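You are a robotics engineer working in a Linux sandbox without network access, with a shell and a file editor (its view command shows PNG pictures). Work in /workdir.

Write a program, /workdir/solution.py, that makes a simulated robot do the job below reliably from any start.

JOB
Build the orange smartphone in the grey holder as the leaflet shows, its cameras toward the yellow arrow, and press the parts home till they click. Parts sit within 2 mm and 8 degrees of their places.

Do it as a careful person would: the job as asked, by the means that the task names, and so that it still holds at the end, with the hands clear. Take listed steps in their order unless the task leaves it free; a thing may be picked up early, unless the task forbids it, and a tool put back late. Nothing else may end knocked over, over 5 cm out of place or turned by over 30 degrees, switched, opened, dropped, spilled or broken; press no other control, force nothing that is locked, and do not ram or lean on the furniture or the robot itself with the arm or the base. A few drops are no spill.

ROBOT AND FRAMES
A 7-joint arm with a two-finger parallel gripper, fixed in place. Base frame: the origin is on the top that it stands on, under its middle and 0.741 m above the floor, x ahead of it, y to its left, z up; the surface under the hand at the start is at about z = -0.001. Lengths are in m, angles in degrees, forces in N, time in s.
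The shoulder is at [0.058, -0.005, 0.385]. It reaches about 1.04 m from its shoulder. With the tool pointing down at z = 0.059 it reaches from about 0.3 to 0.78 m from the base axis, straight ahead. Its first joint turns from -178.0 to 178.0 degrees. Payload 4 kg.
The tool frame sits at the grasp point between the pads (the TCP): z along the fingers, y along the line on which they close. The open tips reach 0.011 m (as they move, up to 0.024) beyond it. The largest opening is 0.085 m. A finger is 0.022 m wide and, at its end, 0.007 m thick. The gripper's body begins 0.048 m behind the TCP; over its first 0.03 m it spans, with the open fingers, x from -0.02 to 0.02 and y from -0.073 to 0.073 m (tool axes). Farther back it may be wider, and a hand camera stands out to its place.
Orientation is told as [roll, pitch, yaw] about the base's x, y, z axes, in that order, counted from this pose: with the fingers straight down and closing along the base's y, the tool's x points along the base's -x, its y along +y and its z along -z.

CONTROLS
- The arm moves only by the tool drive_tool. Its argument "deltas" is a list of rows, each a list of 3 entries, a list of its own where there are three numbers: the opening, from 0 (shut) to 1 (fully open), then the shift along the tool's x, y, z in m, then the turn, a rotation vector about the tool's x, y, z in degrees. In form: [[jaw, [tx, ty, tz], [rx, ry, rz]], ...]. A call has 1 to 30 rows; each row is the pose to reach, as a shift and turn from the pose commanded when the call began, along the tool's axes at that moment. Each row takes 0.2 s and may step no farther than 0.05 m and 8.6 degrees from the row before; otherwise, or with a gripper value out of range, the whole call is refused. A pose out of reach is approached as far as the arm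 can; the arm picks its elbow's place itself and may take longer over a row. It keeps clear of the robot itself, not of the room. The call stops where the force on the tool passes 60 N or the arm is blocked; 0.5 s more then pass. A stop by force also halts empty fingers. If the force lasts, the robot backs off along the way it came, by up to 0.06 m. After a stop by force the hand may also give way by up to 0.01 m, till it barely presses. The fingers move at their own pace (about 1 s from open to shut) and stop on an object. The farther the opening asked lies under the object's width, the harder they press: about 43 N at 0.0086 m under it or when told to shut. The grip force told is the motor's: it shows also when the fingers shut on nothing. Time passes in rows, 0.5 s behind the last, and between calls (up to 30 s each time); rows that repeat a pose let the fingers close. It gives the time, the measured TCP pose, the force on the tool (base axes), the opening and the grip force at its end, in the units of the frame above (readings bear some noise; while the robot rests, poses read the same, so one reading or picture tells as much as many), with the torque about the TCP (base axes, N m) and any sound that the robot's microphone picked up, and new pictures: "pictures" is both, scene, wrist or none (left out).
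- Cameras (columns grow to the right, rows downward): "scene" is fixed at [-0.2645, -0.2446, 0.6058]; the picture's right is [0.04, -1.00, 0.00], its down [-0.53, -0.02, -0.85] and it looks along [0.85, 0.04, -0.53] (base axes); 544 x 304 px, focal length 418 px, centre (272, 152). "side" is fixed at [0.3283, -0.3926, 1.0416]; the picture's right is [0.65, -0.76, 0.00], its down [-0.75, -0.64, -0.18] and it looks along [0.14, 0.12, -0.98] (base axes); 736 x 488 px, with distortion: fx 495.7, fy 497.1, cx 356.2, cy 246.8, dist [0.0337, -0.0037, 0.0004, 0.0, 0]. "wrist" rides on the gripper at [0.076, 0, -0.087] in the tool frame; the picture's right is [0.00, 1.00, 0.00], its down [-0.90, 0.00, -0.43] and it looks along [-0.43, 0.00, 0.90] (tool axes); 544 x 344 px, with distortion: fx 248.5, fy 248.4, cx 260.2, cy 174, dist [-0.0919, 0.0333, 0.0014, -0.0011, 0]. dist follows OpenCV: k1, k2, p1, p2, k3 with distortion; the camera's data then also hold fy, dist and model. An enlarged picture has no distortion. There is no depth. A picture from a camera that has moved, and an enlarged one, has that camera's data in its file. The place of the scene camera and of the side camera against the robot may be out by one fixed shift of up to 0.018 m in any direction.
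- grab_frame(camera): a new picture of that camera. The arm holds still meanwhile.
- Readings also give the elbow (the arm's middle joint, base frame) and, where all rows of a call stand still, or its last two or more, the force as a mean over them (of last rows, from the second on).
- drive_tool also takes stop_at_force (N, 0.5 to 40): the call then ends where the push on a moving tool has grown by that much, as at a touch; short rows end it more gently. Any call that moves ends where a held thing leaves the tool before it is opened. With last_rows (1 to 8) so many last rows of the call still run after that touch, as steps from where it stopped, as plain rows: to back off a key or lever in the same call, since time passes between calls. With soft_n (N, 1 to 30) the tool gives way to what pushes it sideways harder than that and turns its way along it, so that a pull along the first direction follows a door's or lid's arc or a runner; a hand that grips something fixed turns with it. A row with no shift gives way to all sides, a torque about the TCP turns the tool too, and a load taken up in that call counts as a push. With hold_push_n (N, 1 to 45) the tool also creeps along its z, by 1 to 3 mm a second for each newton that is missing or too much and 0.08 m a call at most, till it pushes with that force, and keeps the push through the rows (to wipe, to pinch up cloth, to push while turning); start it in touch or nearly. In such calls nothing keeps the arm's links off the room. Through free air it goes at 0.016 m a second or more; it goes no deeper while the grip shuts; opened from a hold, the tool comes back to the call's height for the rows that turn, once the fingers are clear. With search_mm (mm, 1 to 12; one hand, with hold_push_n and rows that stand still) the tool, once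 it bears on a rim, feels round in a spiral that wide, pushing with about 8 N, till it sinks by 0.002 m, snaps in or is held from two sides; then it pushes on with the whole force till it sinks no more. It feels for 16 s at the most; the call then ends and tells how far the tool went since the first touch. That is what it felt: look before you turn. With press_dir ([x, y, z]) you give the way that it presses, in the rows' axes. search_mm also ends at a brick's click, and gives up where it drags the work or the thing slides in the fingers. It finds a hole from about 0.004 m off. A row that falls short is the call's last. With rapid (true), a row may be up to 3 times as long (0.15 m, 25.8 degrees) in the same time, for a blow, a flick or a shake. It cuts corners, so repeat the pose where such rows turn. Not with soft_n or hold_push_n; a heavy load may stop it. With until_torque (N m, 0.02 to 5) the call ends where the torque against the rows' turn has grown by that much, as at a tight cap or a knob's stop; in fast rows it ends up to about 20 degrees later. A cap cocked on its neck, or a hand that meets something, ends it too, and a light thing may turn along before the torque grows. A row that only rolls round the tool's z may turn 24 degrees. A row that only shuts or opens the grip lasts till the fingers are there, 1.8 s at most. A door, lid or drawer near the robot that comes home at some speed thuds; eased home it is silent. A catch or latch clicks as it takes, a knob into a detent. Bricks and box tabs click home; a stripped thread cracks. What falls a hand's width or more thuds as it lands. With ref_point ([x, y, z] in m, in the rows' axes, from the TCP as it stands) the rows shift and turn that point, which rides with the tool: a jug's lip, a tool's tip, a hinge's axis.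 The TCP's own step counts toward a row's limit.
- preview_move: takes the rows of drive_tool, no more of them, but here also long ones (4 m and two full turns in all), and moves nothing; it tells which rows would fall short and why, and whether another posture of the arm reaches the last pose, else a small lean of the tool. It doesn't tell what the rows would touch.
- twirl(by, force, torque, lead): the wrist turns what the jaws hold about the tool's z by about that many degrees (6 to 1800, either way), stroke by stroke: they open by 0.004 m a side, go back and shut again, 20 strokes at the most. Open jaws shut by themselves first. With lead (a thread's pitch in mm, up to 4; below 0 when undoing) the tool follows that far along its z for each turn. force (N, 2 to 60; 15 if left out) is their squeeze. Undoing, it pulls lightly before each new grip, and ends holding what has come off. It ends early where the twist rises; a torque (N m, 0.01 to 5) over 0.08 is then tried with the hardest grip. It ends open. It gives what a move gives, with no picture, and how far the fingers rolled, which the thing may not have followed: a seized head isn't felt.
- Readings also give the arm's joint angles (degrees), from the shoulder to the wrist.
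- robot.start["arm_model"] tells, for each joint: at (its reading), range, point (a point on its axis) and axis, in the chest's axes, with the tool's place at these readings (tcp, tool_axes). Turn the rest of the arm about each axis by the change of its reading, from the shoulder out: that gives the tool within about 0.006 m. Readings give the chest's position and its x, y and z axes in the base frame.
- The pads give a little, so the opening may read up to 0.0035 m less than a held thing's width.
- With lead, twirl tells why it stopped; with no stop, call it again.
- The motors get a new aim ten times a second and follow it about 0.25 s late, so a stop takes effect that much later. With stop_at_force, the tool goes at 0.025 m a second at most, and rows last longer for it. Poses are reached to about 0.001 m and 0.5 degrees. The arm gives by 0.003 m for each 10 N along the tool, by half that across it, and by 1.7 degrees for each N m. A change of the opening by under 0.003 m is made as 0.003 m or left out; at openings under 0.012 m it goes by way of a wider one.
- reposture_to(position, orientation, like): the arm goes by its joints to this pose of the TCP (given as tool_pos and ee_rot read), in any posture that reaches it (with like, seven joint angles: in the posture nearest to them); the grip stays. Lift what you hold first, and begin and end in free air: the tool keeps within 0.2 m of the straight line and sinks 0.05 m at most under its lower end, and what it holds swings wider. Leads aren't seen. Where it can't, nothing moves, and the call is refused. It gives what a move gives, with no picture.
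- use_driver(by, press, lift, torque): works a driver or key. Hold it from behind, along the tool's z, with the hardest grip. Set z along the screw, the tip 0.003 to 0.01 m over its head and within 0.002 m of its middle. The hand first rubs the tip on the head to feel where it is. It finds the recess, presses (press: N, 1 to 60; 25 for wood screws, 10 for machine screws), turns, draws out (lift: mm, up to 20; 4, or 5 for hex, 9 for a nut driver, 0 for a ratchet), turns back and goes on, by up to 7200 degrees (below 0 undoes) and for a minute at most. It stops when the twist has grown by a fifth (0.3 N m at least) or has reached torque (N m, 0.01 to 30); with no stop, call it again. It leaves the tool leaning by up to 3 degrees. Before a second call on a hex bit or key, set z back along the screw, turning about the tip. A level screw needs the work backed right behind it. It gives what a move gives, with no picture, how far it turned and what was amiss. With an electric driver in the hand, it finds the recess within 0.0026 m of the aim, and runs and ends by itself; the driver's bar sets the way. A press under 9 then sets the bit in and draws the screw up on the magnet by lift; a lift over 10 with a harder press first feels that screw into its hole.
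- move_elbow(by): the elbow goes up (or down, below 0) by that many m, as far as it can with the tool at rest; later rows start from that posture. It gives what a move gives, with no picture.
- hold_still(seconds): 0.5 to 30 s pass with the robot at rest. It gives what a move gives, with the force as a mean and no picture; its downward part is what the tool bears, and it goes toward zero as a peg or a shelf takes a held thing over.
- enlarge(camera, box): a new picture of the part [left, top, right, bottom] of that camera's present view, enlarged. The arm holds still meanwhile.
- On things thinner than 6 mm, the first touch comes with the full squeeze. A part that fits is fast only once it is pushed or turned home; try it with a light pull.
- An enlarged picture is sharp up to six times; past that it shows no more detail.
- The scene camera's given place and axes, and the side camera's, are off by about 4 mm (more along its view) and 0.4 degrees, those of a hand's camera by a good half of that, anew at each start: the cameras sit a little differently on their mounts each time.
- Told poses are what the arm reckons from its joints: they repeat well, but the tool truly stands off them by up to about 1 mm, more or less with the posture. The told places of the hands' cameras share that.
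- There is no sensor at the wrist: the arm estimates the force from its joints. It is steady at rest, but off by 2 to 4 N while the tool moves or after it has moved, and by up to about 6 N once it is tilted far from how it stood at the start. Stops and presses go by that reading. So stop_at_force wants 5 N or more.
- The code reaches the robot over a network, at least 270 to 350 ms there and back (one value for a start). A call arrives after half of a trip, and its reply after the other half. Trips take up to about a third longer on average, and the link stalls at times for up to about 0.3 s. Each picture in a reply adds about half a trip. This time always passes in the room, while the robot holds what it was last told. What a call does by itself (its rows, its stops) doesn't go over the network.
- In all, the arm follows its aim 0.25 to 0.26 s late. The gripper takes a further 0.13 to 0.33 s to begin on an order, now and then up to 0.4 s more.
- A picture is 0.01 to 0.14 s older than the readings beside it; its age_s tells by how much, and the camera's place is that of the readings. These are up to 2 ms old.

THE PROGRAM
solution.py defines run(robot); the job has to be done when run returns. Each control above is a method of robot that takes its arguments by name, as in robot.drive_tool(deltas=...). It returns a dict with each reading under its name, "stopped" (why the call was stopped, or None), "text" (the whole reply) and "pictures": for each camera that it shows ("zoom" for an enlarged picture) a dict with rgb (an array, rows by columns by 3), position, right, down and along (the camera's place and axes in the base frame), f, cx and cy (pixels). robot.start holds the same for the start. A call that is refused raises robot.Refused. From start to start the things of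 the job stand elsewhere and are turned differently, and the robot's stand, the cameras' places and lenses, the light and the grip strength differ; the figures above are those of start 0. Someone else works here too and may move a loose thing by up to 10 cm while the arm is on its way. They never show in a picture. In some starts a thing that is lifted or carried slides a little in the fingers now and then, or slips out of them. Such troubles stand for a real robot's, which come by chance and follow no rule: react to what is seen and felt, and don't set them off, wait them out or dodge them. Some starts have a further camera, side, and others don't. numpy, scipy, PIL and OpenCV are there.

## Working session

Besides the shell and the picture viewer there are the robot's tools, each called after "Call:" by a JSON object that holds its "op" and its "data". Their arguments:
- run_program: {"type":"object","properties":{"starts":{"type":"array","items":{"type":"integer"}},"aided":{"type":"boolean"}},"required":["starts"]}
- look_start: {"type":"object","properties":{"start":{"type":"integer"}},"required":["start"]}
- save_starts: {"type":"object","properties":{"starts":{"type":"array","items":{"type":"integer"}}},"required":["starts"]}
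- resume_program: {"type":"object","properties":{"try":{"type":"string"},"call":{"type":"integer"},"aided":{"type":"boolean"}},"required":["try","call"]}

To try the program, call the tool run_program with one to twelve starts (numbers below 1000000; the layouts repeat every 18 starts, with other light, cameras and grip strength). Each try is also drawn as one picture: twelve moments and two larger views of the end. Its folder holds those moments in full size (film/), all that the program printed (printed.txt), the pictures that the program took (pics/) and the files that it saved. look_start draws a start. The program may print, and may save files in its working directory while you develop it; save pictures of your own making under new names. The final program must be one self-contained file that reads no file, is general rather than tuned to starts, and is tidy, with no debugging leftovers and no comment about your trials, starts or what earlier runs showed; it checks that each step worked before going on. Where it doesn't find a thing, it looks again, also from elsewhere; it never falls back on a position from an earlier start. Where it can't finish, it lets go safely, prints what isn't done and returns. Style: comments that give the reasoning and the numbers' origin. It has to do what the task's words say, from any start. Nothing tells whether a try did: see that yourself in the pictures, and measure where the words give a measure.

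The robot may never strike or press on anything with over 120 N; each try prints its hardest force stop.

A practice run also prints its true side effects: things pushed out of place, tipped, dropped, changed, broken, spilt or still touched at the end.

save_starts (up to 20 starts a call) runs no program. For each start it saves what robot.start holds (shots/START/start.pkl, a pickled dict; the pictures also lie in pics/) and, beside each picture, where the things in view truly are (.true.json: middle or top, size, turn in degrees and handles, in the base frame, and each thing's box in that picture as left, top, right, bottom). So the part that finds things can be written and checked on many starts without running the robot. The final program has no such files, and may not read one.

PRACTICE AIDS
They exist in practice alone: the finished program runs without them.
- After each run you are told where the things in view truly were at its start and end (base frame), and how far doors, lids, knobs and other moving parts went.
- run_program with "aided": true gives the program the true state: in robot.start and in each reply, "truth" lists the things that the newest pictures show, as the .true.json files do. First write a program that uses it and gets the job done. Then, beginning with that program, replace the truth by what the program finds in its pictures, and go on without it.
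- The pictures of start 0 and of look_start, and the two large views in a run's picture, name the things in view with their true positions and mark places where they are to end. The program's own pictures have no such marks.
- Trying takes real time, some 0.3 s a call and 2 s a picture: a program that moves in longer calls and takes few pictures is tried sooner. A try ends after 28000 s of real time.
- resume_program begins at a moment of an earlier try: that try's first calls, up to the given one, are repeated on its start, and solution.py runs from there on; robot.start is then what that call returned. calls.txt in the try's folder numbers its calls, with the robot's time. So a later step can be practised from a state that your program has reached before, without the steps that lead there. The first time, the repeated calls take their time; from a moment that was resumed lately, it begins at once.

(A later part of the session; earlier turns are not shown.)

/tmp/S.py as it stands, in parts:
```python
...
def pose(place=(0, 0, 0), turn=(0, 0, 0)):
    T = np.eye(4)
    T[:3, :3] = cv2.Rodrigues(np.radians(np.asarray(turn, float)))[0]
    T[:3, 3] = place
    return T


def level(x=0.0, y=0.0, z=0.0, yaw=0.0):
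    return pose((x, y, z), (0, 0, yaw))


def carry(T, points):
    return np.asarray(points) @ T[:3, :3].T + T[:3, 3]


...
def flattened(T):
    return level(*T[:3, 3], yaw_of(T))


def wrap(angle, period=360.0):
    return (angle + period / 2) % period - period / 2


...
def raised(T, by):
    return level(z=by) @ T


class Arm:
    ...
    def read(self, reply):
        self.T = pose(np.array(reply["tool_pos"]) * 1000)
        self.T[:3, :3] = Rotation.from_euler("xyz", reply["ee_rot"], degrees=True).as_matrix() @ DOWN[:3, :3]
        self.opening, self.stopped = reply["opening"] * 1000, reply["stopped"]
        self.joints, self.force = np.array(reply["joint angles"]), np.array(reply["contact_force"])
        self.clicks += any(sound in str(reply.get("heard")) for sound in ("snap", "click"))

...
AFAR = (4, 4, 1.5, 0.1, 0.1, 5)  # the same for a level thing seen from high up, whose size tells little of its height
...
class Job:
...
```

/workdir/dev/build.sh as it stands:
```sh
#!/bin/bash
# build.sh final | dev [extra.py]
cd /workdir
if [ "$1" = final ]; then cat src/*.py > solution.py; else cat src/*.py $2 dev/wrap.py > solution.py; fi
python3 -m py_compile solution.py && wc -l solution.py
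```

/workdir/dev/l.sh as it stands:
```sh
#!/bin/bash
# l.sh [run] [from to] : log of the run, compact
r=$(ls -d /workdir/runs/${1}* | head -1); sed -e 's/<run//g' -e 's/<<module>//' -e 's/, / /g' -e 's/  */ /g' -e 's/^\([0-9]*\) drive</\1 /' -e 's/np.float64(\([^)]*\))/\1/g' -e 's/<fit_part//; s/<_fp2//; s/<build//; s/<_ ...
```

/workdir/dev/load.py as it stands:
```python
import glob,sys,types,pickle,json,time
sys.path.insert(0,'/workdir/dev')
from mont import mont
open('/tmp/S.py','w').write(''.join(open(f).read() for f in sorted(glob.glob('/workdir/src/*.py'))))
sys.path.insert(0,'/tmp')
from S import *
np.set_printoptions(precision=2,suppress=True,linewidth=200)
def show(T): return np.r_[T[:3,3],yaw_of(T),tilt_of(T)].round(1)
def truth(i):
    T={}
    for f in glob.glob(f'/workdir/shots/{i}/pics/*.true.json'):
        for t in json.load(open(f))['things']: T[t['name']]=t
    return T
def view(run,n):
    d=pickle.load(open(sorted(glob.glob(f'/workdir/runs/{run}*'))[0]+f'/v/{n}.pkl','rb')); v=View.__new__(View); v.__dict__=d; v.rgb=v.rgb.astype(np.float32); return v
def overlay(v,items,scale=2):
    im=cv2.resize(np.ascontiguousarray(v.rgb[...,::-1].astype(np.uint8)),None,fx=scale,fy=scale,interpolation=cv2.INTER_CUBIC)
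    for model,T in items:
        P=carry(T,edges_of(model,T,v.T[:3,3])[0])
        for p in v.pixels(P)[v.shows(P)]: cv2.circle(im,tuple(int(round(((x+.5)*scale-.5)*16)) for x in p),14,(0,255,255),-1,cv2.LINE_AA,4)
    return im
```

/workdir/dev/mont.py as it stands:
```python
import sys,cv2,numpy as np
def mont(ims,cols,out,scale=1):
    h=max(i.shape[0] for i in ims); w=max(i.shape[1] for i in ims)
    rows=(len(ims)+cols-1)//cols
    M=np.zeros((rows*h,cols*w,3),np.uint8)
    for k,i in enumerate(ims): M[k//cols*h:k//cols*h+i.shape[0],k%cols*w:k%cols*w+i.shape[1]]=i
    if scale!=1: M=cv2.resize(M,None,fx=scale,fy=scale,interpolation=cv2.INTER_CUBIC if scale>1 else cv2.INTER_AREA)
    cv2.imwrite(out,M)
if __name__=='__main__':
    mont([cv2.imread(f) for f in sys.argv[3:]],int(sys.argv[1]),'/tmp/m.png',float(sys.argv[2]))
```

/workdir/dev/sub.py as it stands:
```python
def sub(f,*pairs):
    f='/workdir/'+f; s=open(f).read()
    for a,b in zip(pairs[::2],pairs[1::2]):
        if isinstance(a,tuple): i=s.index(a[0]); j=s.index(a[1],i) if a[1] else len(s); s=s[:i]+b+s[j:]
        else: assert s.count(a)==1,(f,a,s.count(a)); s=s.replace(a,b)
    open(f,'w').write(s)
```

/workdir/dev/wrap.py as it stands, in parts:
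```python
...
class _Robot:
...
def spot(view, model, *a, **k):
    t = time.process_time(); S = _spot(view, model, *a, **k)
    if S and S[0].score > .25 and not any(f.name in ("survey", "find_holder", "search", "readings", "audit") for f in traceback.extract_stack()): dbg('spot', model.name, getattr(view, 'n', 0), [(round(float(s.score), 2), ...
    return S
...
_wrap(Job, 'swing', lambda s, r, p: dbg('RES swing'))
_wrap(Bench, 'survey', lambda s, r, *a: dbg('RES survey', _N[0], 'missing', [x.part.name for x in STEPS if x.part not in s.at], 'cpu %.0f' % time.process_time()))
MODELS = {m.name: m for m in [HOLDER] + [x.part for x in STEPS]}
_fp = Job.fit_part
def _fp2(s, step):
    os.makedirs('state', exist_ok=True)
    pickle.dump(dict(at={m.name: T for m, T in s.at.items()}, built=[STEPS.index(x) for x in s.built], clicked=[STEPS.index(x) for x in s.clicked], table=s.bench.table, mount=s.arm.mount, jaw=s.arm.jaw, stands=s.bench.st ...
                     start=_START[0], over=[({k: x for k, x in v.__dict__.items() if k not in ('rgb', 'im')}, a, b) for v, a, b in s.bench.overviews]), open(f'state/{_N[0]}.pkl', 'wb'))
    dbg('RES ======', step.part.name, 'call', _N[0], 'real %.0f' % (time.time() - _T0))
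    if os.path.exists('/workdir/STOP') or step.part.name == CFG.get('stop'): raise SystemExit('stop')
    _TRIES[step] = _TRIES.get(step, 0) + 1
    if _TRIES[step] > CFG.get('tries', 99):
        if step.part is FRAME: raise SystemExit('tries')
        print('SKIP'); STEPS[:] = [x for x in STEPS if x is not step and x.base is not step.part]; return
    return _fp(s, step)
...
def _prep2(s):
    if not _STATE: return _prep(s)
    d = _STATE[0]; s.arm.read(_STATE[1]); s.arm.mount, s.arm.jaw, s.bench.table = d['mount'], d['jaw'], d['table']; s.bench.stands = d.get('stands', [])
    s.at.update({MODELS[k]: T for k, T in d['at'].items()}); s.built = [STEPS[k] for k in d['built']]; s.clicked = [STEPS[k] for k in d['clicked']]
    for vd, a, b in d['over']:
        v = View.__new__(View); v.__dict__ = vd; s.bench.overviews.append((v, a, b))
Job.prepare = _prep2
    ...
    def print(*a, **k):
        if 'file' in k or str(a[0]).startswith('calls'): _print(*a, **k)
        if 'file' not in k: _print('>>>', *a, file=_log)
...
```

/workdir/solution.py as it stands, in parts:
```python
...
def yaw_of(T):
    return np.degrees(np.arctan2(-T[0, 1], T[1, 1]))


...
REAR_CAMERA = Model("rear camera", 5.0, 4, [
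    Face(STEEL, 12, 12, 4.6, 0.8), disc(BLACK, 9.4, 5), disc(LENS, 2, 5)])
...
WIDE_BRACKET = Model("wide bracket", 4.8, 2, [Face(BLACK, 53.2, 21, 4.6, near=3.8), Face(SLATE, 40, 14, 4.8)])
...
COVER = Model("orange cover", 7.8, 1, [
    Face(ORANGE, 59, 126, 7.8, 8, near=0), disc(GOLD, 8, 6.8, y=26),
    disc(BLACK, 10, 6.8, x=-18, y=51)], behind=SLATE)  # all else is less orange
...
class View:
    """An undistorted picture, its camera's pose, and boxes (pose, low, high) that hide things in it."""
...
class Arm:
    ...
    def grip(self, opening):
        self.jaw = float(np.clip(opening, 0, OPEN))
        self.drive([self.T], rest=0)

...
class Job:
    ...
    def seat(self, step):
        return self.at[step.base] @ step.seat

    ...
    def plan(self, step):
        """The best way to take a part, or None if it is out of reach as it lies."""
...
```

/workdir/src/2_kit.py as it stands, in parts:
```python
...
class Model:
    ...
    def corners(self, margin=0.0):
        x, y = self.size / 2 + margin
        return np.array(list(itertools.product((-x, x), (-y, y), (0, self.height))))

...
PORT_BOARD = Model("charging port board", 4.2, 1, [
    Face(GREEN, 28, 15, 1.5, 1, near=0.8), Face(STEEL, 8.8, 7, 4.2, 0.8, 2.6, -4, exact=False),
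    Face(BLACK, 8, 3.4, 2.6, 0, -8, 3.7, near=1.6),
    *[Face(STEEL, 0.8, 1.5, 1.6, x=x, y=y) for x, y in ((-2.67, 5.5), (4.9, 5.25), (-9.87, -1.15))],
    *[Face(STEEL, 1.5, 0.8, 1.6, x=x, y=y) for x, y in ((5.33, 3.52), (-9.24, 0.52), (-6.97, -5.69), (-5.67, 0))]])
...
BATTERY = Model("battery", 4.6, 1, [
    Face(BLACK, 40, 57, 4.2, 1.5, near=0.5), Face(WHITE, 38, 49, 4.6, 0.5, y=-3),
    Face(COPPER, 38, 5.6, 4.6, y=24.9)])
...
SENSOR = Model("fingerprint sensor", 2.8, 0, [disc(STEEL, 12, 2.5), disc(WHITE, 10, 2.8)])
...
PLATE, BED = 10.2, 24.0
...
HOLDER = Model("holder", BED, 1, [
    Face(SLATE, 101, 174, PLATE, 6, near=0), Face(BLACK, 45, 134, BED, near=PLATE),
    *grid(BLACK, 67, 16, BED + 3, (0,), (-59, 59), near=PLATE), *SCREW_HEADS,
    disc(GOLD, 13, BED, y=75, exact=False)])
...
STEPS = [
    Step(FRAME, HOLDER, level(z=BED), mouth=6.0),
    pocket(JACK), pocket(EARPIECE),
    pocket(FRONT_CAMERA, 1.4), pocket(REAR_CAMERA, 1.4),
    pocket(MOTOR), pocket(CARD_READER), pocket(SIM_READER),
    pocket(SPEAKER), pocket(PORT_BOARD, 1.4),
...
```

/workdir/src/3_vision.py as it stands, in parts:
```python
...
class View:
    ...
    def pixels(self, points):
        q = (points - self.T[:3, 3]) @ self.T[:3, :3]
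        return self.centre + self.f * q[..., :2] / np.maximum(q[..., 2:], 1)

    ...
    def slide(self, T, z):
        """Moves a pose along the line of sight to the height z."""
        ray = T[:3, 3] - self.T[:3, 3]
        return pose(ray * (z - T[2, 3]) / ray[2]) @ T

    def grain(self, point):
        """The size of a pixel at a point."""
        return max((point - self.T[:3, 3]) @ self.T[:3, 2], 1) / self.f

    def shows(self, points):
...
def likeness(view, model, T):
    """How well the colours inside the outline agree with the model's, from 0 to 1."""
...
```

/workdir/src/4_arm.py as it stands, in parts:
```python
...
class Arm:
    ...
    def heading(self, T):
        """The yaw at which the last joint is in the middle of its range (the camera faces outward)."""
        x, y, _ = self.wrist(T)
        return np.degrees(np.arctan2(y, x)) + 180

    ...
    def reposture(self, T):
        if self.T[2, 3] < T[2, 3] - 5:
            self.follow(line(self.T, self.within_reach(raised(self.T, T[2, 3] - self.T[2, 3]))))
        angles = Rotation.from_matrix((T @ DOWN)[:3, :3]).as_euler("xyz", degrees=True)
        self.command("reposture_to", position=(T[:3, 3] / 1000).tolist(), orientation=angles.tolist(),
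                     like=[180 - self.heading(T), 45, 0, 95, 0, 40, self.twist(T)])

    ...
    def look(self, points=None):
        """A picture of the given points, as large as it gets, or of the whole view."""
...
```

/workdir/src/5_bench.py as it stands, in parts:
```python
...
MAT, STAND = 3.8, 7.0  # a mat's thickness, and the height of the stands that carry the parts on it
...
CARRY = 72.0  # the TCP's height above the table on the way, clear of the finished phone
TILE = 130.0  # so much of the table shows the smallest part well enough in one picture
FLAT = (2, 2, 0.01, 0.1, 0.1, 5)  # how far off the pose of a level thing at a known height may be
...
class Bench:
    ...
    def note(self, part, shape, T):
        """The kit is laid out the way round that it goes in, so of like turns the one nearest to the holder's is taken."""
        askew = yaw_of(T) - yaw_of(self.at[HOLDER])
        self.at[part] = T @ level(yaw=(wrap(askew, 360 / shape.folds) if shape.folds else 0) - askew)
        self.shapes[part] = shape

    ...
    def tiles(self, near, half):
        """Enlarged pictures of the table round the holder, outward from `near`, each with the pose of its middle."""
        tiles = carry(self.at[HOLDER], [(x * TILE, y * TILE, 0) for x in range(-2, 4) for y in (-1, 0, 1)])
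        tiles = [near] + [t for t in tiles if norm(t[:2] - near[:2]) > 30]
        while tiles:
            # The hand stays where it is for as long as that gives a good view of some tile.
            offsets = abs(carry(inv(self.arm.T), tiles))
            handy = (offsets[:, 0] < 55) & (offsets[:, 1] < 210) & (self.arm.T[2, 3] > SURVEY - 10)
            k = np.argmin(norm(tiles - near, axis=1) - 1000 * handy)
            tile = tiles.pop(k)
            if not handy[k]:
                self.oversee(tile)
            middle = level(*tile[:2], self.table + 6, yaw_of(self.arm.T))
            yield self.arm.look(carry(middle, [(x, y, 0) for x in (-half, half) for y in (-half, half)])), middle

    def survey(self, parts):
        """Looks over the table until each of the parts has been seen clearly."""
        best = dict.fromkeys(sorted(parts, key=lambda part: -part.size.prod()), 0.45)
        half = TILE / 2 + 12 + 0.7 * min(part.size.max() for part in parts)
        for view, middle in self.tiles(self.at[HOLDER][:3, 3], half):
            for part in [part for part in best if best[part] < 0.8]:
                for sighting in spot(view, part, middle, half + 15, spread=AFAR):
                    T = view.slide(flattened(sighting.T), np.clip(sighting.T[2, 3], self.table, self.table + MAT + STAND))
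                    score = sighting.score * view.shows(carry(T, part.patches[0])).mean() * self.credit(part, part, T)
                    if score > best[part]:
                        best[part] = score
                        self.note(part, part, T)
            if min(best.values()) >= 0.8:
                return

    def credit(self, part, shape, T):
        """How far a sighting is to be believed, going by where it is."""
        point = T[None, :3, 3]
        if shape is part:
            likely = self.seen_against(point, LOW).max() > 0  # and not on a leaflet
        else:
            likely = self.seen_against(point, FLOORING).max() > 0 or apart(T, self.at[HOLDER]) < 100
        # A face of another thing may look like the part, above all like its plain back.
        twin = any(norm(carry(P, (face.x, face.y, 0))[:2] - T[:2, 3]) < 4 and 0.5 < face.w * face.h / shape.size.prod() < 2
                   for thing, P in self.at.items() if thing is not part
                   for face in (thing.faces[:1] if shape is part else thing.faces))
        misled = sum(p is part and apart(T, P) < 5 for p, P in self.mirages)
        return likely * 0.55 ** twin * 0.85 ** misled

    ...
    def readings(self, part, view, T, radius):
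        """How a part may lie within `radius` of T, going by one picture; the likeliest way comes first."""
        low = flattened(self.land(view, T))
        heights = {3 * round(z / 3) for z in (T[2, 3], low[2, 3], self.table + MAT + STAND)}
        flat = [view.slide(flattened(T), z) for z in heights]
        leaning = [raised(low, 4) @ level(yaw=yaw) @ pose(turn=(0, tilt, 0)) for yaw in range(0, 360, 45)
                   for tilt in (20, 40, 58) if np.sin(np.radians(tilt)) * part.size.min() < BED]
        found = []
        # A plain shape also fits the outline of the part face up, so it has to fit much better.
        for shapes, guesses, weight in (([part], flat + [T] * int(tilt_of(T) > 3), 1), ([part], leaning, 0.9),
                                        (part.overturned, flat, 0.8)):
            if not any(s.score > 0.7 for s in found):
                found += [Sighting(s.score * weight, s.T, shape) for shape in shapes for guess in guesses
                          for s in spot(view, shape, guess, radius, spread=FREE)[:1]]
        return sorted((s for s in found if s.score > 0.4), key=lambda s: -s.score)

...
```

```bash
cd /workdir && tail -8 runs/030_start4/log.txt | cut -c1-200; python3 dev/s.py 030 | grep -v frame:
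```

```text
    self.fit_part(step)
    ~~~~~~~~~~~~~^^^^^^
  File "solution.py", line 1553, in _fp2
    start=_START[0], over=[({k: x for k, x in v.__dict__.items() if k not in ('rgb', 'im')}, a, b) for v, a, b in s.bench.overviews]), open(f'state/{_N[0]}.pkl', 'wb'))
                                                                                                       ^^^^^^^
ValueError: not enough values to unpack (expected 3, got 2)

>>> calls 57 real 124 cpu 36
030_start10 SURVEY@12['headphone jack', 'earpiece', 'front camera', 'rear camera', 'vibration motor', 'memory card reader', 'sim reader', 'loudspeaker', 'charging port board', 'main board', 'large shield', 'small shield', 'battery', 'wide bracket', 'narrow bracket', 'orange cover', 'fingerprint sensor', 'camera glass'] z0.6 z-5.2 !refusal}") from refusal !calls 59 real 127 cpu 36
030_start12 SURVEY@5['headphone jack', 'earpiece', 'front camera', 'rear camera', 'vibration motor', 'memory card reader', 'sim reader', 'loudspeaker', 'charging port board', 'main board', 'large shield', 'small shield', 'battery', 'wide bracket', 'narrow bracket', 'orange cover', 'fingerprint sensor', 'camera glass'] z0.5 z-5.6 SURVEY@59['charging port board'] !                                ^^^^^^^ !calls 59 real 142 cpu 46
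030_start16 SURVEY@4['headphone jack', 'earpiece', 'front camera', 'rear camera', 'vibration motor', 'memory card reader', 'sim reader', 'loudspeaker', 'charging port board', 'main board', 'large shield', 'small shield', 'battery', 'wide bracket', 'narrow bracket', 'orange cover', 'fingerprint sensor', 'camera glass'] z-1.6 z-2.5 SURVEY@57[] !                                ^^^^^^^ !calls 57 real 131 cpu 40
030_start4 SURVEY@4['headphone jack', 'earpiece', 'front camera', 'rear camera', 'vibration motor', 'memory card reader', 'sim reader', 'loudspeaker', 'charging port board', 'main board', 'large shield', 'small shield', 'battery', 'wide bracket', 'narrow bracket', 'orange cover', 'fingerprint sensor', 'camera glass'] z-0.7 z-5.5 SURVEY@57[] !                                ^^^^^^^ !calls 57 real 124 cpu 36
```

```bash
cd /workdir && dev/l.sh 030_start10 52 59 | grep -v "^ \|Trace" | cut -c1-330; grep REFUSED runs/030_start10/log.txt | cut -c1-400; cat dev/sv.py; cat > dev/sv.py <<'E'
# replay the survey pictures of a run: best score per part
from load import *
import re
for R in sys.argv[1:]:
    L=open(sorted(glob.glob(f'/workdir/runs/{R}*'))[0]+'/log.txt').read().split('RES ======')[0]
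    table=float(re.findall(r'RES feel \d+ z (\S+)',L)[1])-BED; n0=int(re.findall(r'RES feel (\d+)',L)[1])
    ns=[int(n) for n in re.findall(r'(\d+) look<_look2<tiles',L) if int(n)>n0]
    best={}
    for n in ns:
        v=view(R,n); mid=v.slide(pose(carry(v.T,(*((v.shape/2-v.centre)/v.f),1))),table+6)
        for s in STEPS[1:]:
            p=s.part
            if best.get(p,(0,))[0]>=.8: continue
            for g in spot(v,p,mid,100,spread=AFAR):
                sc=g.score*v.shows(carry(g.T,p.patches[0])).mean()
                if sc>best.get(p,(0,))[0]: best[p]=(round(sc,2),n,round(likeness(v,p,g.T),2),g.T[:2,3].round(),round(g.T[2,3]-table))
    print(R,len(ns),[(p.name[:8],*map(str,b)) for p,b in best.items() if b[0]<.8])
E
cd dev; python3 sv.py 030_start4 030_start12 030_start16 | sed "s/'//g"
```

```text
52 look<tiles<survey<g<prepare {box: [253 16 444 137]}
53 look<tiles<survey<g<prepare {box: [97 79 257 180]}
54 follow<travel<oversee 23 t 118.2 [476.3 188.8 310.8] [-0.1 0.1 -65.7] F [-1.4 1.5 -1.0] o 0.0 36.0 [17 26 -10 92 5 63 86] 
55 look<oversee<tiles<survey {box: [0 0 544 344]}
56 look<tiles<survey<g<prepare {box: [174 50 348 160]}
57 follow<travel<oversee 28 t 126.5 [95.2 -355.3 308.7] [-0.2 0.1 -174.2] F [-1.7 1.1 -1.7] o 0.0 36.8 [-50 16 44 112 -13 58 105] 
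58 follow<reposture<travel 5 t 128.2 [95.5 -355.1 360.4] [-0.2 0.1 -174.2] F [-2.5 0.3 -1.5] o 0.0 36.5 [-47 11 45 106 -9 67 101] 
59 reposture_to reposture<travel<oversee<tiles<survey REFUSED it found no way there; nothing moved
>>> refusal}") from refusal
_path>.Trouble: the robot refused: it found no way there; nothing moved

Refused: it found no way there; nothing moved

The above exception was the direct cause of the following exception:

_path>.Trouble: the robot refused: it found no way there; nothing moved

>>> calls 59 real 127 cpu 36
59 reposture_to reposture<travel<oversee<tiles<survey REFUSED it found no way there; nothing moved
exec(open('/workdir/dev/load.py').read())
import os,re
run=sys.argv[1]; r=sorted(glob.glob(f'/workdir/runs/{run}*'))[-1]; table=float(sys.argv[2])
ns=[int(l.split()[0]) for l in open(r+'/log.txt') if re.match(r'\d+ look<_look2<survey',l)][:18]
res={}; t=time.time()
for n in ns:
    v=view(run,n); g=level(*v.ground(v.shape/2,table+7),yaw_of(v.tool))
    for st in STEPS:
        for s in spot(v,st.part,g,100,spread=(4,4,5,.1,.1,5)): res.setdefault(st.part.name,[]).append((round(float(s.score*v.shows(carry(s.T,st.part.patches[0])).mean()),2),n,*show(s.T)[[0,1,3]].round().astype(int).tolist()))
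print(time.time()-t)
for k,x in res.items():
    x.sort(reverse=True); print(k,x[0],[y[0] for y in x[1:5] if abs(y[2]-x[0][2])+abs(y[3]-x[0][3])<15],[y for y in x if abs(y[2]-x[0][2])+abs(y[3]-x[0][3])>15][:1])
030_start4 18 [(main boa, 0.78, 28, 0.85, [ 307. -282.], 10), (battery, 0.71, 24, 0.98, [ 230. -561.], 14), (fingerpr, 0.67, 25, 0.98, [ 256. -324.], 6)]
030_start12 18 [(vibratio, 0.77, 52, 0.92, [345. 154.], 5), (main boa, 0.79, 35, 0.86, [379.  16.], 10), (battery, 0.59, 30, 0.98, [ 157. -134.], 15), (fingerpr, 0.68, 35, 0.96, [322.  55.], 6), (orange c, 0.78, 42, 0.85, [ 133. -376.], 0), (charging, 0.23, 26, 0.44, [374.  14.], 5)]
030_start16 18 [(main boa, 0.75, 25, 0.83, [425. 311.], 9), (battery, 0.51, 35, 0.99, [703. 117.], 16), (fingerpr, 0.7, 25, 0.98, [450. 246.], 6), (orange c, 0.58, 31, 0.72, [881. 238.], -1)]
```

```bash
cd /workdir/dev && cat > /tmp/t.py <<'E'
from load import *
import re
def near(R,P):
    L=open(sorted(glob.glob(f'/workdir/runs/{R}*'))[0]+'/log.txt').read()
    ns=[int(n) for n in re.findall(r'(\d+) look<_look2<tiles',L) if int(n)>20]
    vs=[view(R,n) for n in ns]; return [v for v in vs if v.shows(np.array([P]))[0]]
ims=[]
for R,p,T in (('030_start12',PORT_BOARD,level(338,214,1,-136)),('030_start16',BATTERY,level(702,116,5,-1)),('030_start16',SENSOR,level(702,116,5,-1)@level(38,130)),('030_start4',SENSOR,level(229,-561,5,-85)@level(38,130))):
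    for v in near(R,T[:3,3])[:2]:
        S=spot(v,p,T,20,spread=AFAR); S2=spot(v,p,raised(T,-5),100,spread=AFAR)
        print(R,p.name,v.n,round(v.grain(T[:3,3]),2),[[(round(float(s.score),2),round(float(likeness(v,p,s.T)),2),show(s.T)) for s in Q[:1]] for Q in (S,S2)])
        im=overlay(v,[(p,S[0].T)] if S else [],4); c=(v.pixels(T[:3,3])*4).astype(int)+140
        ims.append(np.pad(im,((140,140),(140,140),(0,0)))[c[1]-140:c[1]+140,c[0]-140:c[0]+140])
mont(ims,4,'/tmp/m.png',1)
E
cp /tmp/t.py t.py; python3 t.py
```

```text
030_start16 battery 34 0.53 [[(0.64, 0.99, array([702.7, 116.7,  11.2,  -1.1,   0.1]))], [(0.8, 0.94, array([703. ,  93.8,   9.2, 179. ,   0.1]))]]
030_start16 battery 35 0.5 [[(0.5, 0.99, array([702.8, 116.7,  10.9,  -1.1,   0.1]))], [(0.5, 0.99, array([702.9, 116.6,  10.6,  -1.1,   0.1]))]]
030_start16 fingerprint sensor 30 0.52 [[(0.57, 1.0, array([746.7, 245.3,   5.8,  -1. ,   0. ]))], [(0.67, 1.0, array([747.9, 244.4,   1. ,  -1. ,   0. ]))]]
030_start16 fingerprint sensor 31 0.48 [[(0.69, 1.0, array([746.8, 245.4,   5.5,  -1. ,   0. ]))], [(0.77, 1.0, array([748.1, 244.3,   0.4,  -1. ,   0. ]))]]
030_start4 fingerprint sensor 33 0.5 [[(0.62, 1.0, array([ 363.8, -589.6,    3.6,  -85. ,    0. ]))], [(0.64, 0.97, array([ 305.4, -549.4,   -0.3,  -85. ,    0. ]))]]
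030_start4 fingerprint sensor 34 0.59 [[(0.79, 1.0, array([ 363.9, -589.6,    3.9,  -85. ,    0. ]))], [(0.69, 1.0, array([ 364.7, -589.6,   -1. ,  -85. ,    0. ]))]]
```

View /tmp/m.png

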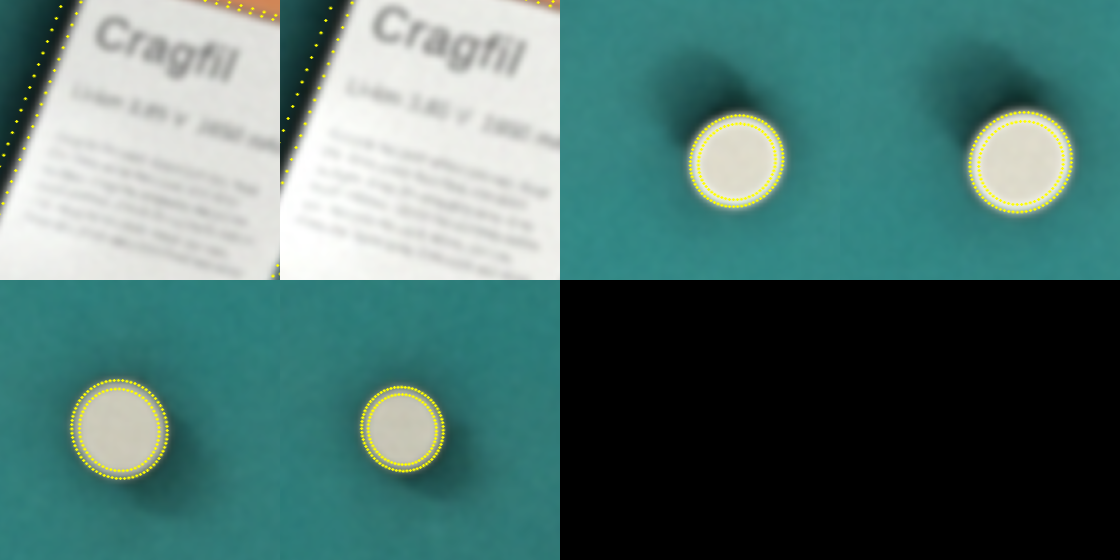

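```bash
cd /workdir && python3 - <<'E'
exec(open('dev/sub.py').read())
sub('src/5_bench.py',
("        best = dict.fromkeys(sorted(parts","    def credit"),'''        best = dict.fromkeys(sorted(parts, key=lambda part: -part.size.prod()), 0.45)
        half = TILE / 2 + 20 + 0.7 * min(part.size.max() for part in parts)
        for view, middle in self.tiles(self.at[HOLDER][:3, 3], half):
            for part in [part for part in best if best[part] < SURE]:
                for sighting in spot(view, part, middle, half + 15, spread=AFAR):
                    T, credit = flattened(sighting.T), self.credit(part, part, sighting.T)
                    score = credit * sighting.score * view.shows(carry(T, part.patches[0])).mean()
                    if 0.35 < score < SURE and best[part] < SURE:
                        close = self.arm.look(carry(T, part.corners(16)))
                        score = credit * max([s.score * close.shows(carry(s.T, part.patches[0])).mean()
                                              for s in spot(close, part, T, 5, 8, AFAR)], default=0)
                    if score > best[part]:
                        best[part] = score
                        self.note(part, part, view.slide(T, np.clip(T[2, 3], self.table, self.table + MAT + STAND)))
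            if min(best.values()) >= SURE:
                return

''',
"TILE = 130.0 ","SURE = 0.7  # sightings that score more are hardly ever of another thing\nTILE = 130.0 ",
"for x in range(-2, 4) for y in (-1, 0, 1)]","for x in range(-3, 4) for y in (-2, -1, 0, 1)]",
"0.5 < face.w * face.h","0.35 < face.w * face.h",
"(thing.faces[:1] if shape is part else thing.faces)","(thing.faces[:1] if shape is part and thing is not HOLDER else thing.faces)",
"s.score > 0.7 for s in found","s.score > SURE for s in found")
sub('src/4_arm.py',"like=[180 - self.heading(T),","like=[self.heading(T) - 180,")
sub('dev/wrap.py',", a, b) for v, a, b in s.bench.overviews]",", a) for v, a in s.bench.overviews]","for vd, a, b in d['over']","for vd, a in d['over']","append((v, a, b))","append((v, a))",
"[x.part.name for x in STEPS if x.part not in s.at]","[x.name for x in a[0] if x not in s.at]",
"stands=s.bench.stands,","stands={m.name: b for m, b in s.bench.stands.items()}, last={m.name: b for m, b in s.bench.last.items()},",
"s.bench.stands = d.get('stands', [])","s.bench.stands, s.bench.last = ({MODELS[k]: b for k, b in d[f].items()} for f in ('stands', 'last'))",
"built=[STEPS.index(x) for x in s.built], clicked=[STEPS.index(x) for x in s.clicked]","built=[_ALL.index(x) for x in s.built], clicked=[_ALL.index(x) for x in s.clicked], steps=[_ALL.index(x) for x in STEPS]",
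"s.built = [STEPS[k] for k in d['built']]; s.clicked = [STEPS[k] for k in d['clicked']]","s.built, s.clicked, STEPS[:] = ([_ALL[k] for k in d[f]] for f in ('built', 'clicked', 'steps'))",
"_fp = Job.fit_part","_fp = Job.fit_part; _ALL = list(STEPS)")
E
grep "spot holder" runs/030_start12/log.txt | cut -c1-100; python3 - <<'E'
import pickle
d=pickle.load(open('/workdir/shots/3/start.pkl','rb')); print(list(d)); print({k:(v if k!='rgb' else v.shape) for k,v in d['pictures']['wrist'].items()})
E
```

```text
   # spot holder 18 [(0.74, '[331.3, -123.94, -9.53, -137.16, 0.08]')] 0.0s
['stopped', 'text', 'time', 'tool_pos', 'ee_rot', 'contact_force', 'ft_torque', 'opening', 'gripper_force', 'joint angles', 'elbow', 'chest position', 'chest axes', 'pictures', 'arm_model']
{'position': array([ 0.5095, -0.0672,  0.3424]), 'right': array([-5.0e-04,  1.0e+00,  1.9e-03]), 'down': array([ 9.033e-01, -3.000e-04,  4.292e-01]), 'along': array([ 0.4292,  0.002 , -0.9033]), 'f': 248.5, 'cx': 260.2, 'cy': 174.0, 'fy': 248.4, 'dist': array([-0.0919,  0.0333,  0.0014, -0.0011,  0.    ]), 'model': 'radial', 'age_s': 0.039, 'rgb': (344, 544, 3)}
```

```bash
cd /workdir && dev/build.sh dev; python3 -m pyflakes solution.py 2>&1 | head -5; cat > dev/t.py <<'E'
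from load import *
class R: start=pickle.load(open('/workdir/shots/13/start.pkl','rb'))
job=Job(R); b=job.bench
d=pickle.load(open('/workdir/runs/024_start13/state/100.pkl','rb'))
M={m.name:m for m in [HOLDER]+[x.part for x in STEPS]}
job.at.update({M[k]:T for k,T in d['at'].items()}); b.table=d['table']
for vd,a,c in d['over']:
    v=View.__new__(View); v.__dict__=vd; b.overviews.append((v,(a,c,c)))
for s in STEPS[1:]:
    p=s.part; T=job.at[p].copy(); T[2,3]=b.table+(10.8 if p not in (COVER,WIDE_BRACKET) else 0); b.note(p,p,T)
    t=time.time(); h=job.plan(s); print(p.name,round(yaw_of(h.grip.T)),h.grip.shift,h.grip.lean,h.direct,'%.1fs'%(time.time()-t),end=' | ')
    if p in (PORT_BOARD,REAR_CAMERA,SENSOR):
        for sh in [p]+p.overturned:
            b.note(p,sh,raised(T,-7)); h=job.plan(s); print(h and (h.grip.width,round(yaw_of(h.grip.T)),h.grip.shift,h.grip.lean,float(h.release),h.direct),end='')
    print(); b.note(p,p,job.seat(s)); job.built.append(s)
E
cd dev; python3 t.py
```

```text
1615 solution.py
python3.13: No module named pyflakes
headphone jack 90 0 0 True 0.1s | 
earpiece 90 0 0 True 0.1s | 
front camera 0 -6.5 0 True 0.1s | 
rear camera 0 0 0 True 0.3s | (12, 0, 0, 0, 0.0, True)(np.float64(12.0), 90, 0, 0, 0.0, False)(np.float64(11.4), -90, -8.5, 0, 55.0, False)
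vibration motor 90 0 0 True 0.1s | 
memory card reader 90 0 0 True 0.1s | 
sim reader 90 0 0 True 0.1s | 
loudspeaker -90 0 0 True 0.1s | 
charging port board 0 0 0 True 0.1s | Traceback (most recent call last):
  File "/workdir/dev/t.py", line 14, in <module>
    b.note(p,sh,raised(T,-7)); h=job.plan(s); print(h and (h.grip.width,round(yaw_of(h.grip.T)),h.grip.shift,h.grip.lean,float(h.release),h.direct),end='')
                                 ~~~~~~~~^^^
  File "/tmp/S.py", line 1153, in plan
    for grip, cost in self.grips(part, LEANS):
                      ~~~~~~~~~~^^^^^^^^^^^^^
  File "/tmp/S.py", line 1127, in grips
    face = shape.faces[shape is PORT_BOARD and not on_stand and tilt_of(T) < 8]
           ~~~~~~~~~~~^^^^^^^^^^^^^^^^^^^^^^^^^^^^^^^^^^^^^^^^^^^^^^^^^^^^^^^^^
TypeError: list indices must be integers or slices, not numpy.bool
```

```bash
cd /workdir && sed -i 's/face = shape.faces\[shape is PORT_BOARD and not on_stand and tilt_of(T) < 8\]/face = shape.faces[1 if shape is PORT_BOARD and not on_stand and tilt_of(T) < 8 else 0]/' src/6_job.py && dev/build.sh dev && cd dev && python3 t.py | tail -10
```

```text
1615 solution.py
charging port board 0 0 0 True 0.1s | (8.8, 90, -7.5, 0, 0.0, True)(np.float64(28.0), 90, 0, 0, 0.0, False)(np.float64(27.4), -90, -8.9, 0, 55.0, False)
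main board 90 0 0 True 0.2s | 
large shield 90 0 0 True 0.1s | 
small shield 0 -5.5 0 True 0.1s | 
battery -90 -8.0 -12 True 0.2s | 
wide bracket -90 0 0 True 0.3s | 
narrow bracket -90 2.75 0 True 0.1s | 
orange cover 90 0 0 True 0.1s | 
fingerprint sensor 0 0 0 True 0.1s | (12, 0, 0, 0, 0.0, True)(np.float64(12.0), 0, 0, 0, 0.0, False)(np.float64(11.4), -90, -9.6, 4, 55.0, False)
camera glass 0 0 0 True 0.1s | 
```

Call:
{"op": "run_program", "data": {"starts": [4,10]}}

```text
start 4: the program ran to its end; ended at 2612 s after 1205 calls; force stops 0; side effects: none; picture: runs/031_start4/film.png
truly, at the start (base frame, m): small phone frame middle [0.199, -0.34, 0.006], turned -63.0 degrees; phone earpiece middle [0.346, -0.231, 0.006], turned -63.0 degrees; headphone jack middle [0.305, -0.151, 0.006], turned -63.0 degrees; sim reader middle [0.215, -0.249, 0.006], turned -63.0 degrees; memory card reader middle [0.194, -0.208, 0.006], turned -63.0 degrees; vibration motor middle [0.166, -0.274, 0.006], turned -63.0 degrees; phone loudspeaker middle [0.303, -0.548, 0.006], turned -85.0 degrees; rear camera middle [0.367, -0.272, 0.007], turned -63.0 degrees; front camera middle [0.325, -0.19, 0.006], turned -63.0 degrees; small main board middle [0.305, -0.283, 0.006], turned -63.0 degrees; large shield middle [0.273, -0.221, 0.006], turned -63.0 degrees; small shield middle [0.251, -0.176, 0.006], turned -63.0 degrees; charging port board middle [0.104, -0.263, 0.006], turned -63.0 degrees; small phone battery middle [0.229, -0.561, 0.007], turned -85.0 degrees; wide board bracket middle [0.248, -0.462, 0.001], turned 64.0 degrees; narrow antenna bracket middle [0.454, -0.556, 0.003], turned -85.0 degrees
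truly, at the end (base frame, m): 
calls 1205 real 2194 cpu 617

start 10: the program ran to its end; ended at 171 s after 119 calls; force stops 0; side effects: none; picture: runs/031_start10/film.png
truly, at the start (base frame, m): small phone frame middle [0.422, 0.079, 0.011], turned -144.0 degrees; phone earpiece middle [0.552, -0.049, 0.011], turned -144.0 degrees; headphone jack middle [0.625, 0.004, 0.011], turned -144.0 degrees; sim reader middle [0.514, 0.078, 0.011], turned -144.0 degrees; memory card reader middle [0.551, 0.105, 0.011], turned -144.0 degrees; vibration motor middle [0.482, 0.123, 0.011], turned -144.0 degrees; phone loudspeaker middle [0.256, -0.144, 0.011], turned -138.0 degrees; rear camera middle [0.515, -0.076, 0.012], turned -144.0 degrees; front camera middle [0.59, -0.022, 0.011], turned -144.0 degrees; small main board middle [0.494, -0.017, 0.01], turned -144.0 degrees; large shield middle [0.551, 0.025, 0.011], turned -144.0 degrees; small shield middle [0.591, 0.054, 0.011], turned -144.0 degrees; charging port board middle [0.483, 0.186, 0.011], turned -144.0 degrees; small phone battery middle [0.201, -0.093, 0.011], turned -138.0 degrees; wide board bracket middle [0.334, -0.276, 0.009], turned -129.0 degrees; narrow antenna bracket middle [0.34, -0.27, 0.008], turned -138.0 degrees
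truly, at the end (base frame, m): small phone frame middle [0.422, 0.079, 0.011], turned -144.0 degrees; phone earpiece middle [0.552, -0.049, 0.011], turned -144.0 degrees; headphone jack middle [0.625, 0.004, 0.011], turned -144.0 degrees; sim reader middle [0.514, 0.078, 0.011], turned -144.0 degrees; memory card reader middle [0.551, 0.105, 0.011], turned -144.0 degrees; vibration motor middle [0.482, 0.123, 0.011], turned -144.0 degrees; phone loudspeaker middle [0.256, -0.144, 0.011], turned -138.0 degrees; rear camera middle [0.515, -0.076, 0.012], turned -144.0 degrees; front camera middle [0.59, -0.022, 0.011], turned -144.0 degrees; small main board middle [0.494, -0.017, 0.01], turned -144.0 degrees; large shield middle [0.551, 0.025, 0.011], turned -144.0 degrees; small shield middle [0.591, 0.054, 0.011], turned -144.0 degrees; charging port board middle [0.483, 0.186, 0.011], turned -144.0 degrees; small phone battery middle [0.201, -0.093, 0.011], turned -138.0 degrees; wide board bracket middle [0.334, -0.276, 0.009], turned -129.0 degrees; narrow antenna bracket middle [0.34, -0.27, 0.008], turned -138.0 degrees
calls 119 real 156 cpu 32
```

```bash
cd /workdir && python3 dev/s.py 031 | cut -c1-220; dev/l.sh 031_start10 1 14 | cut -c1-150
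```

```text
031_start10 SURVEY@12[] z0.8 z-5.5 !refusal}") from refusal !calls 119 real 156 cpu 32
031_start4 SURVEY@4[] z-1.3 z-5.3 SURVEY@92[]
92 frame: (y90) [-.2 .6 0] z-1.3
119 headphone: (y90) DROP !forced
134 headphone: S@138 [-.3 -.1 -3] z-0.5 z-0.9 NUDGE [-.1 -.2 1] z-1.8
164 earpiece: (y90) [-.0 .1 -0] z-1.7
208 front cam: (y0 s-6) DROP !forced
219 front cam: S@223 (y0 s-6) [-.4 -.0 0] z-0.4 snap@19
252 rear came: (y0) [-.7 .1 -1] z-0.3 snap@11
278 vibration: (y0) DROP !forced
289 vibration: S@293 (y-90) [.2 .3 -0] z-1.8
324 memory ca: (y180 s-11) !memory card reader is not where it was
326 memory ca: DROP !forced
328 memory ca: S@351 (y-90 s6 L-8) [-.0 .4 -0] z-1.8 [-.5 -.2 -0] z-1.9
395 sim reade: (y-90) DROP !forced
405 sim reade: S@417 (y180) back@419 (y180 aside'tip0')
430 sim reade: (y180 s-6 L70 aside'tip-46') back@432 (y180 s-11 L70 aside'tip-46') !hand met something
434 sim reade: (y180 s-11 L70 aside'tip-46') back@436 (y180 s-11 L70 aside'tip-46') !hand met something
438 sim reade: (y180 s-11 L70 aside'tip-46') back@440 (y180 s-11 L70 aside'tip-46') !hand met something
442 sim reade: (y180 s-11 L70 aside'tip-46') back@444 (y180 s-11 L70 aside'tip-46') !hand met something
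446 sim reade: (y180 s-11 L70 aside'tip-46') back@448 (y180 s-11 L70 aside'tip-46') !hand met something
450 sim reade: !SKIP
450 loudspeak: (y-90) [-.0 -.0 -1] z-1.8 [-.3 -.1 0] z-1.7
484 charging : (y180) [-.2 -.6 -0] z-0.4 snap@35
521 main boar: (y90 s-3) DROP !forced
533 main boar: S@537 (y0 s6) back@539 (y180 aside'tip0')
550 main boar: (y180 s13 L70 aside'tip-46') back@555 (y0 s-30 L70 aside'tip-46') back@560 (y0 s-30 L70 aside'tip-46') !fingers missed main board
579 main boar: (y0 s13 L70 aside'tip-46') back@581 (y0 s-30 L70 aside'tip-46') back@583 (y0 s13 L70 aside'tip-46') back@585 (y0 s-30 L70 aside'tip-46') back@587 (y0 s-30 L70 aside'tip-46') !fingers missed main board
605 main boar: (y0 s13 L70 aside'tip-46') back@607 (y0 s-30 L70 aside'tip-46') back@609 (y0 s-30 L70 aside'tip-46') !fingers missed main board
622 main boar: (y0 s13 L70 aside'tip-46') back@624 (y0 aside'tip0') back@626 (y0 aside'tip0') !fingers missed main board
634 main boar: (y0 L70 aside'tip-46') back@639 (y0 s13 L70 aside'tip-46') !fingers missed main board
647 main boar: !SKIP
647 battery: (y-90 s-16) DROP !forced
662 battery: S@666 [-.0 .6 -0] z-0.3 snap@18
677 wide brac: (y0 s33) tilt11@679 (y-90 aside'tip-4') tilt11@681 (y-90 aside'tip-4') DROP !forced
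691 wide brac: S@695 (y-90) [-.2 -.2 0] z-0.3 snap@24
729 narrow br: (y-90 s6) tilt3@731 (y-90 aside'tip3' d1) DROP !forced
742 narrow br: S@746 (y-90 s3) back@748 (y-90 aside'tip0')
760 narrow br: (y-90 s-3 L70 aside'tip-46') back@762 (y-90 s-3 L70 aside'tip-46') !fingers missed narrow bracket
769 narrow br: (y-90 s-3 L70 aside'tip-46') back@771 (y-90 s-3 L70 aside'tip-46') !hand met something
773 narrow br: (y-90 s-3 L70 aside'tip-46') back@775 (y-90 s-3 L70 aside'tip-46') !hand met something
777 narrow br: (y-90 s-3 L70 aside'tip-46') back@779 (y-90 s-3 L70 aside'tip-46') !fingers missed narrow bracket
793 narrow br: (y-90 L70 aside'tip-46') back@795 (y-90 L70 aside'tip-46') !hand met something
797 narrow br: !SKIP
797 orange co: DROP !forced
799 orange co: SWING S@810 (y90 L35 aside'tip35' d1)
826 orange co: (y-90 s-22) [.4 -.4 0] z-0.2 snap@17
866 fingerpri: (y-90 s-6 L12) !fingerprint sensor is not where it was
868 fingerpri: S@950 (y-90)
963 fingerpri: (y-90) !arm stopped in row 1: held thing left tool; comman
971 fingerpri: (y-90) !arm stopped in row 1: held thing left tool; comman
979 fingerpri: (y180 s3) !arm stopped in row 1: held thing left tool; comman
993 fingerpri: S@997 [-.5 -2.9 -0] z-1.4 NUDGE [-.9 .4 -0] snap@1/touch z-2.1 NUDGE [-.8 -.3 -0]
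1014 camera gl: (y90) DROP !forced
1030 camera gl: S@1063 (y90) !camera glass is not where it was
1065 camera gl: S@1188 [-.4 .8 -1] z-1.0 NUDGE [-.4 .1 0] z-1.2 snap@17 !calls 1205 real 2194 cpu 617
1 suggestions<find_holder<prepare<_prep2<_run {}
2 follow<travel<oversee 19 t 5.8 [379.1 -105.2 310.1] [0.1 0.0 -108.2] F [-0.1 0.8 -1.6] o 0.0 36.8 [-58 16 -49 113 15 57 74] 
3 follow<reposture<travel 5 t 7.6 [378.9 -104.4 360.5] [0.1 -0.1 -108.2] F [-1.6 -0.6 -2.1] o 0.0 36.3 [-61 12 -50 107 10 66 79] 
4 reposture<travel<oversee<find_holder<prepare 0 t 9.3 [378.7 -103.9 360.0] [0.0 0.0 -108.1] F [-1.2 0.4 -3.3] o 0.0 36.1 [-50 9 -36 107 6 65 83] 
5 follow<move<travel 5 t 11.1 [379.4 -104.5 310.2] [0.1 0.0 -108.2] F [-1.0 0.7 0.1] o 0.0 36.5 [-47 14 -35 113 9 56 80] 
6 look<oversee<find_holder<prepare<_prep2 {box: [0 0 544 344]}
7 look<tiles<survey<g<prepare {box: [99 0 411 197]}
8 look<tiles<survey<g<prepare {box: [173 10 511 225]}
9 look<tiles<survey<g<prepare {box: [0 3 345 221]}
10 follow<travel<oversee 10 t 16.9 [471.9 1.8 309.1] [-0.2 0.0 -89.7] F [-1.2 2.8 -1.6] o 0.0 36.5 [-27 25 -39 100 17 61 73] 
11 look<oversee<tiles<survey {box: [0 0 544 344]}
12 look<tiles<survey<g<prepare {box: [100 0 424 205]}
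 # RES survey 12 missing [] cpu 3
13 follow<travel<travel 15 t 21.9 [424.2 75.8 76.1] [0.0 0.0 -168.0] F [-1.2 1.2 0.3] o 0.0 36.6 [9 44 -4 121 11 15 -10] 
14 look<prepare<_prep2<_run {box: [208 187 315 254]}
 # spot fingers 14 [(0.89 [433.29 76.34 76.11 -151.28 90.0]) (0.35 [430.95 82.65 75.06 -159.22 90.0])] 0.0s
```

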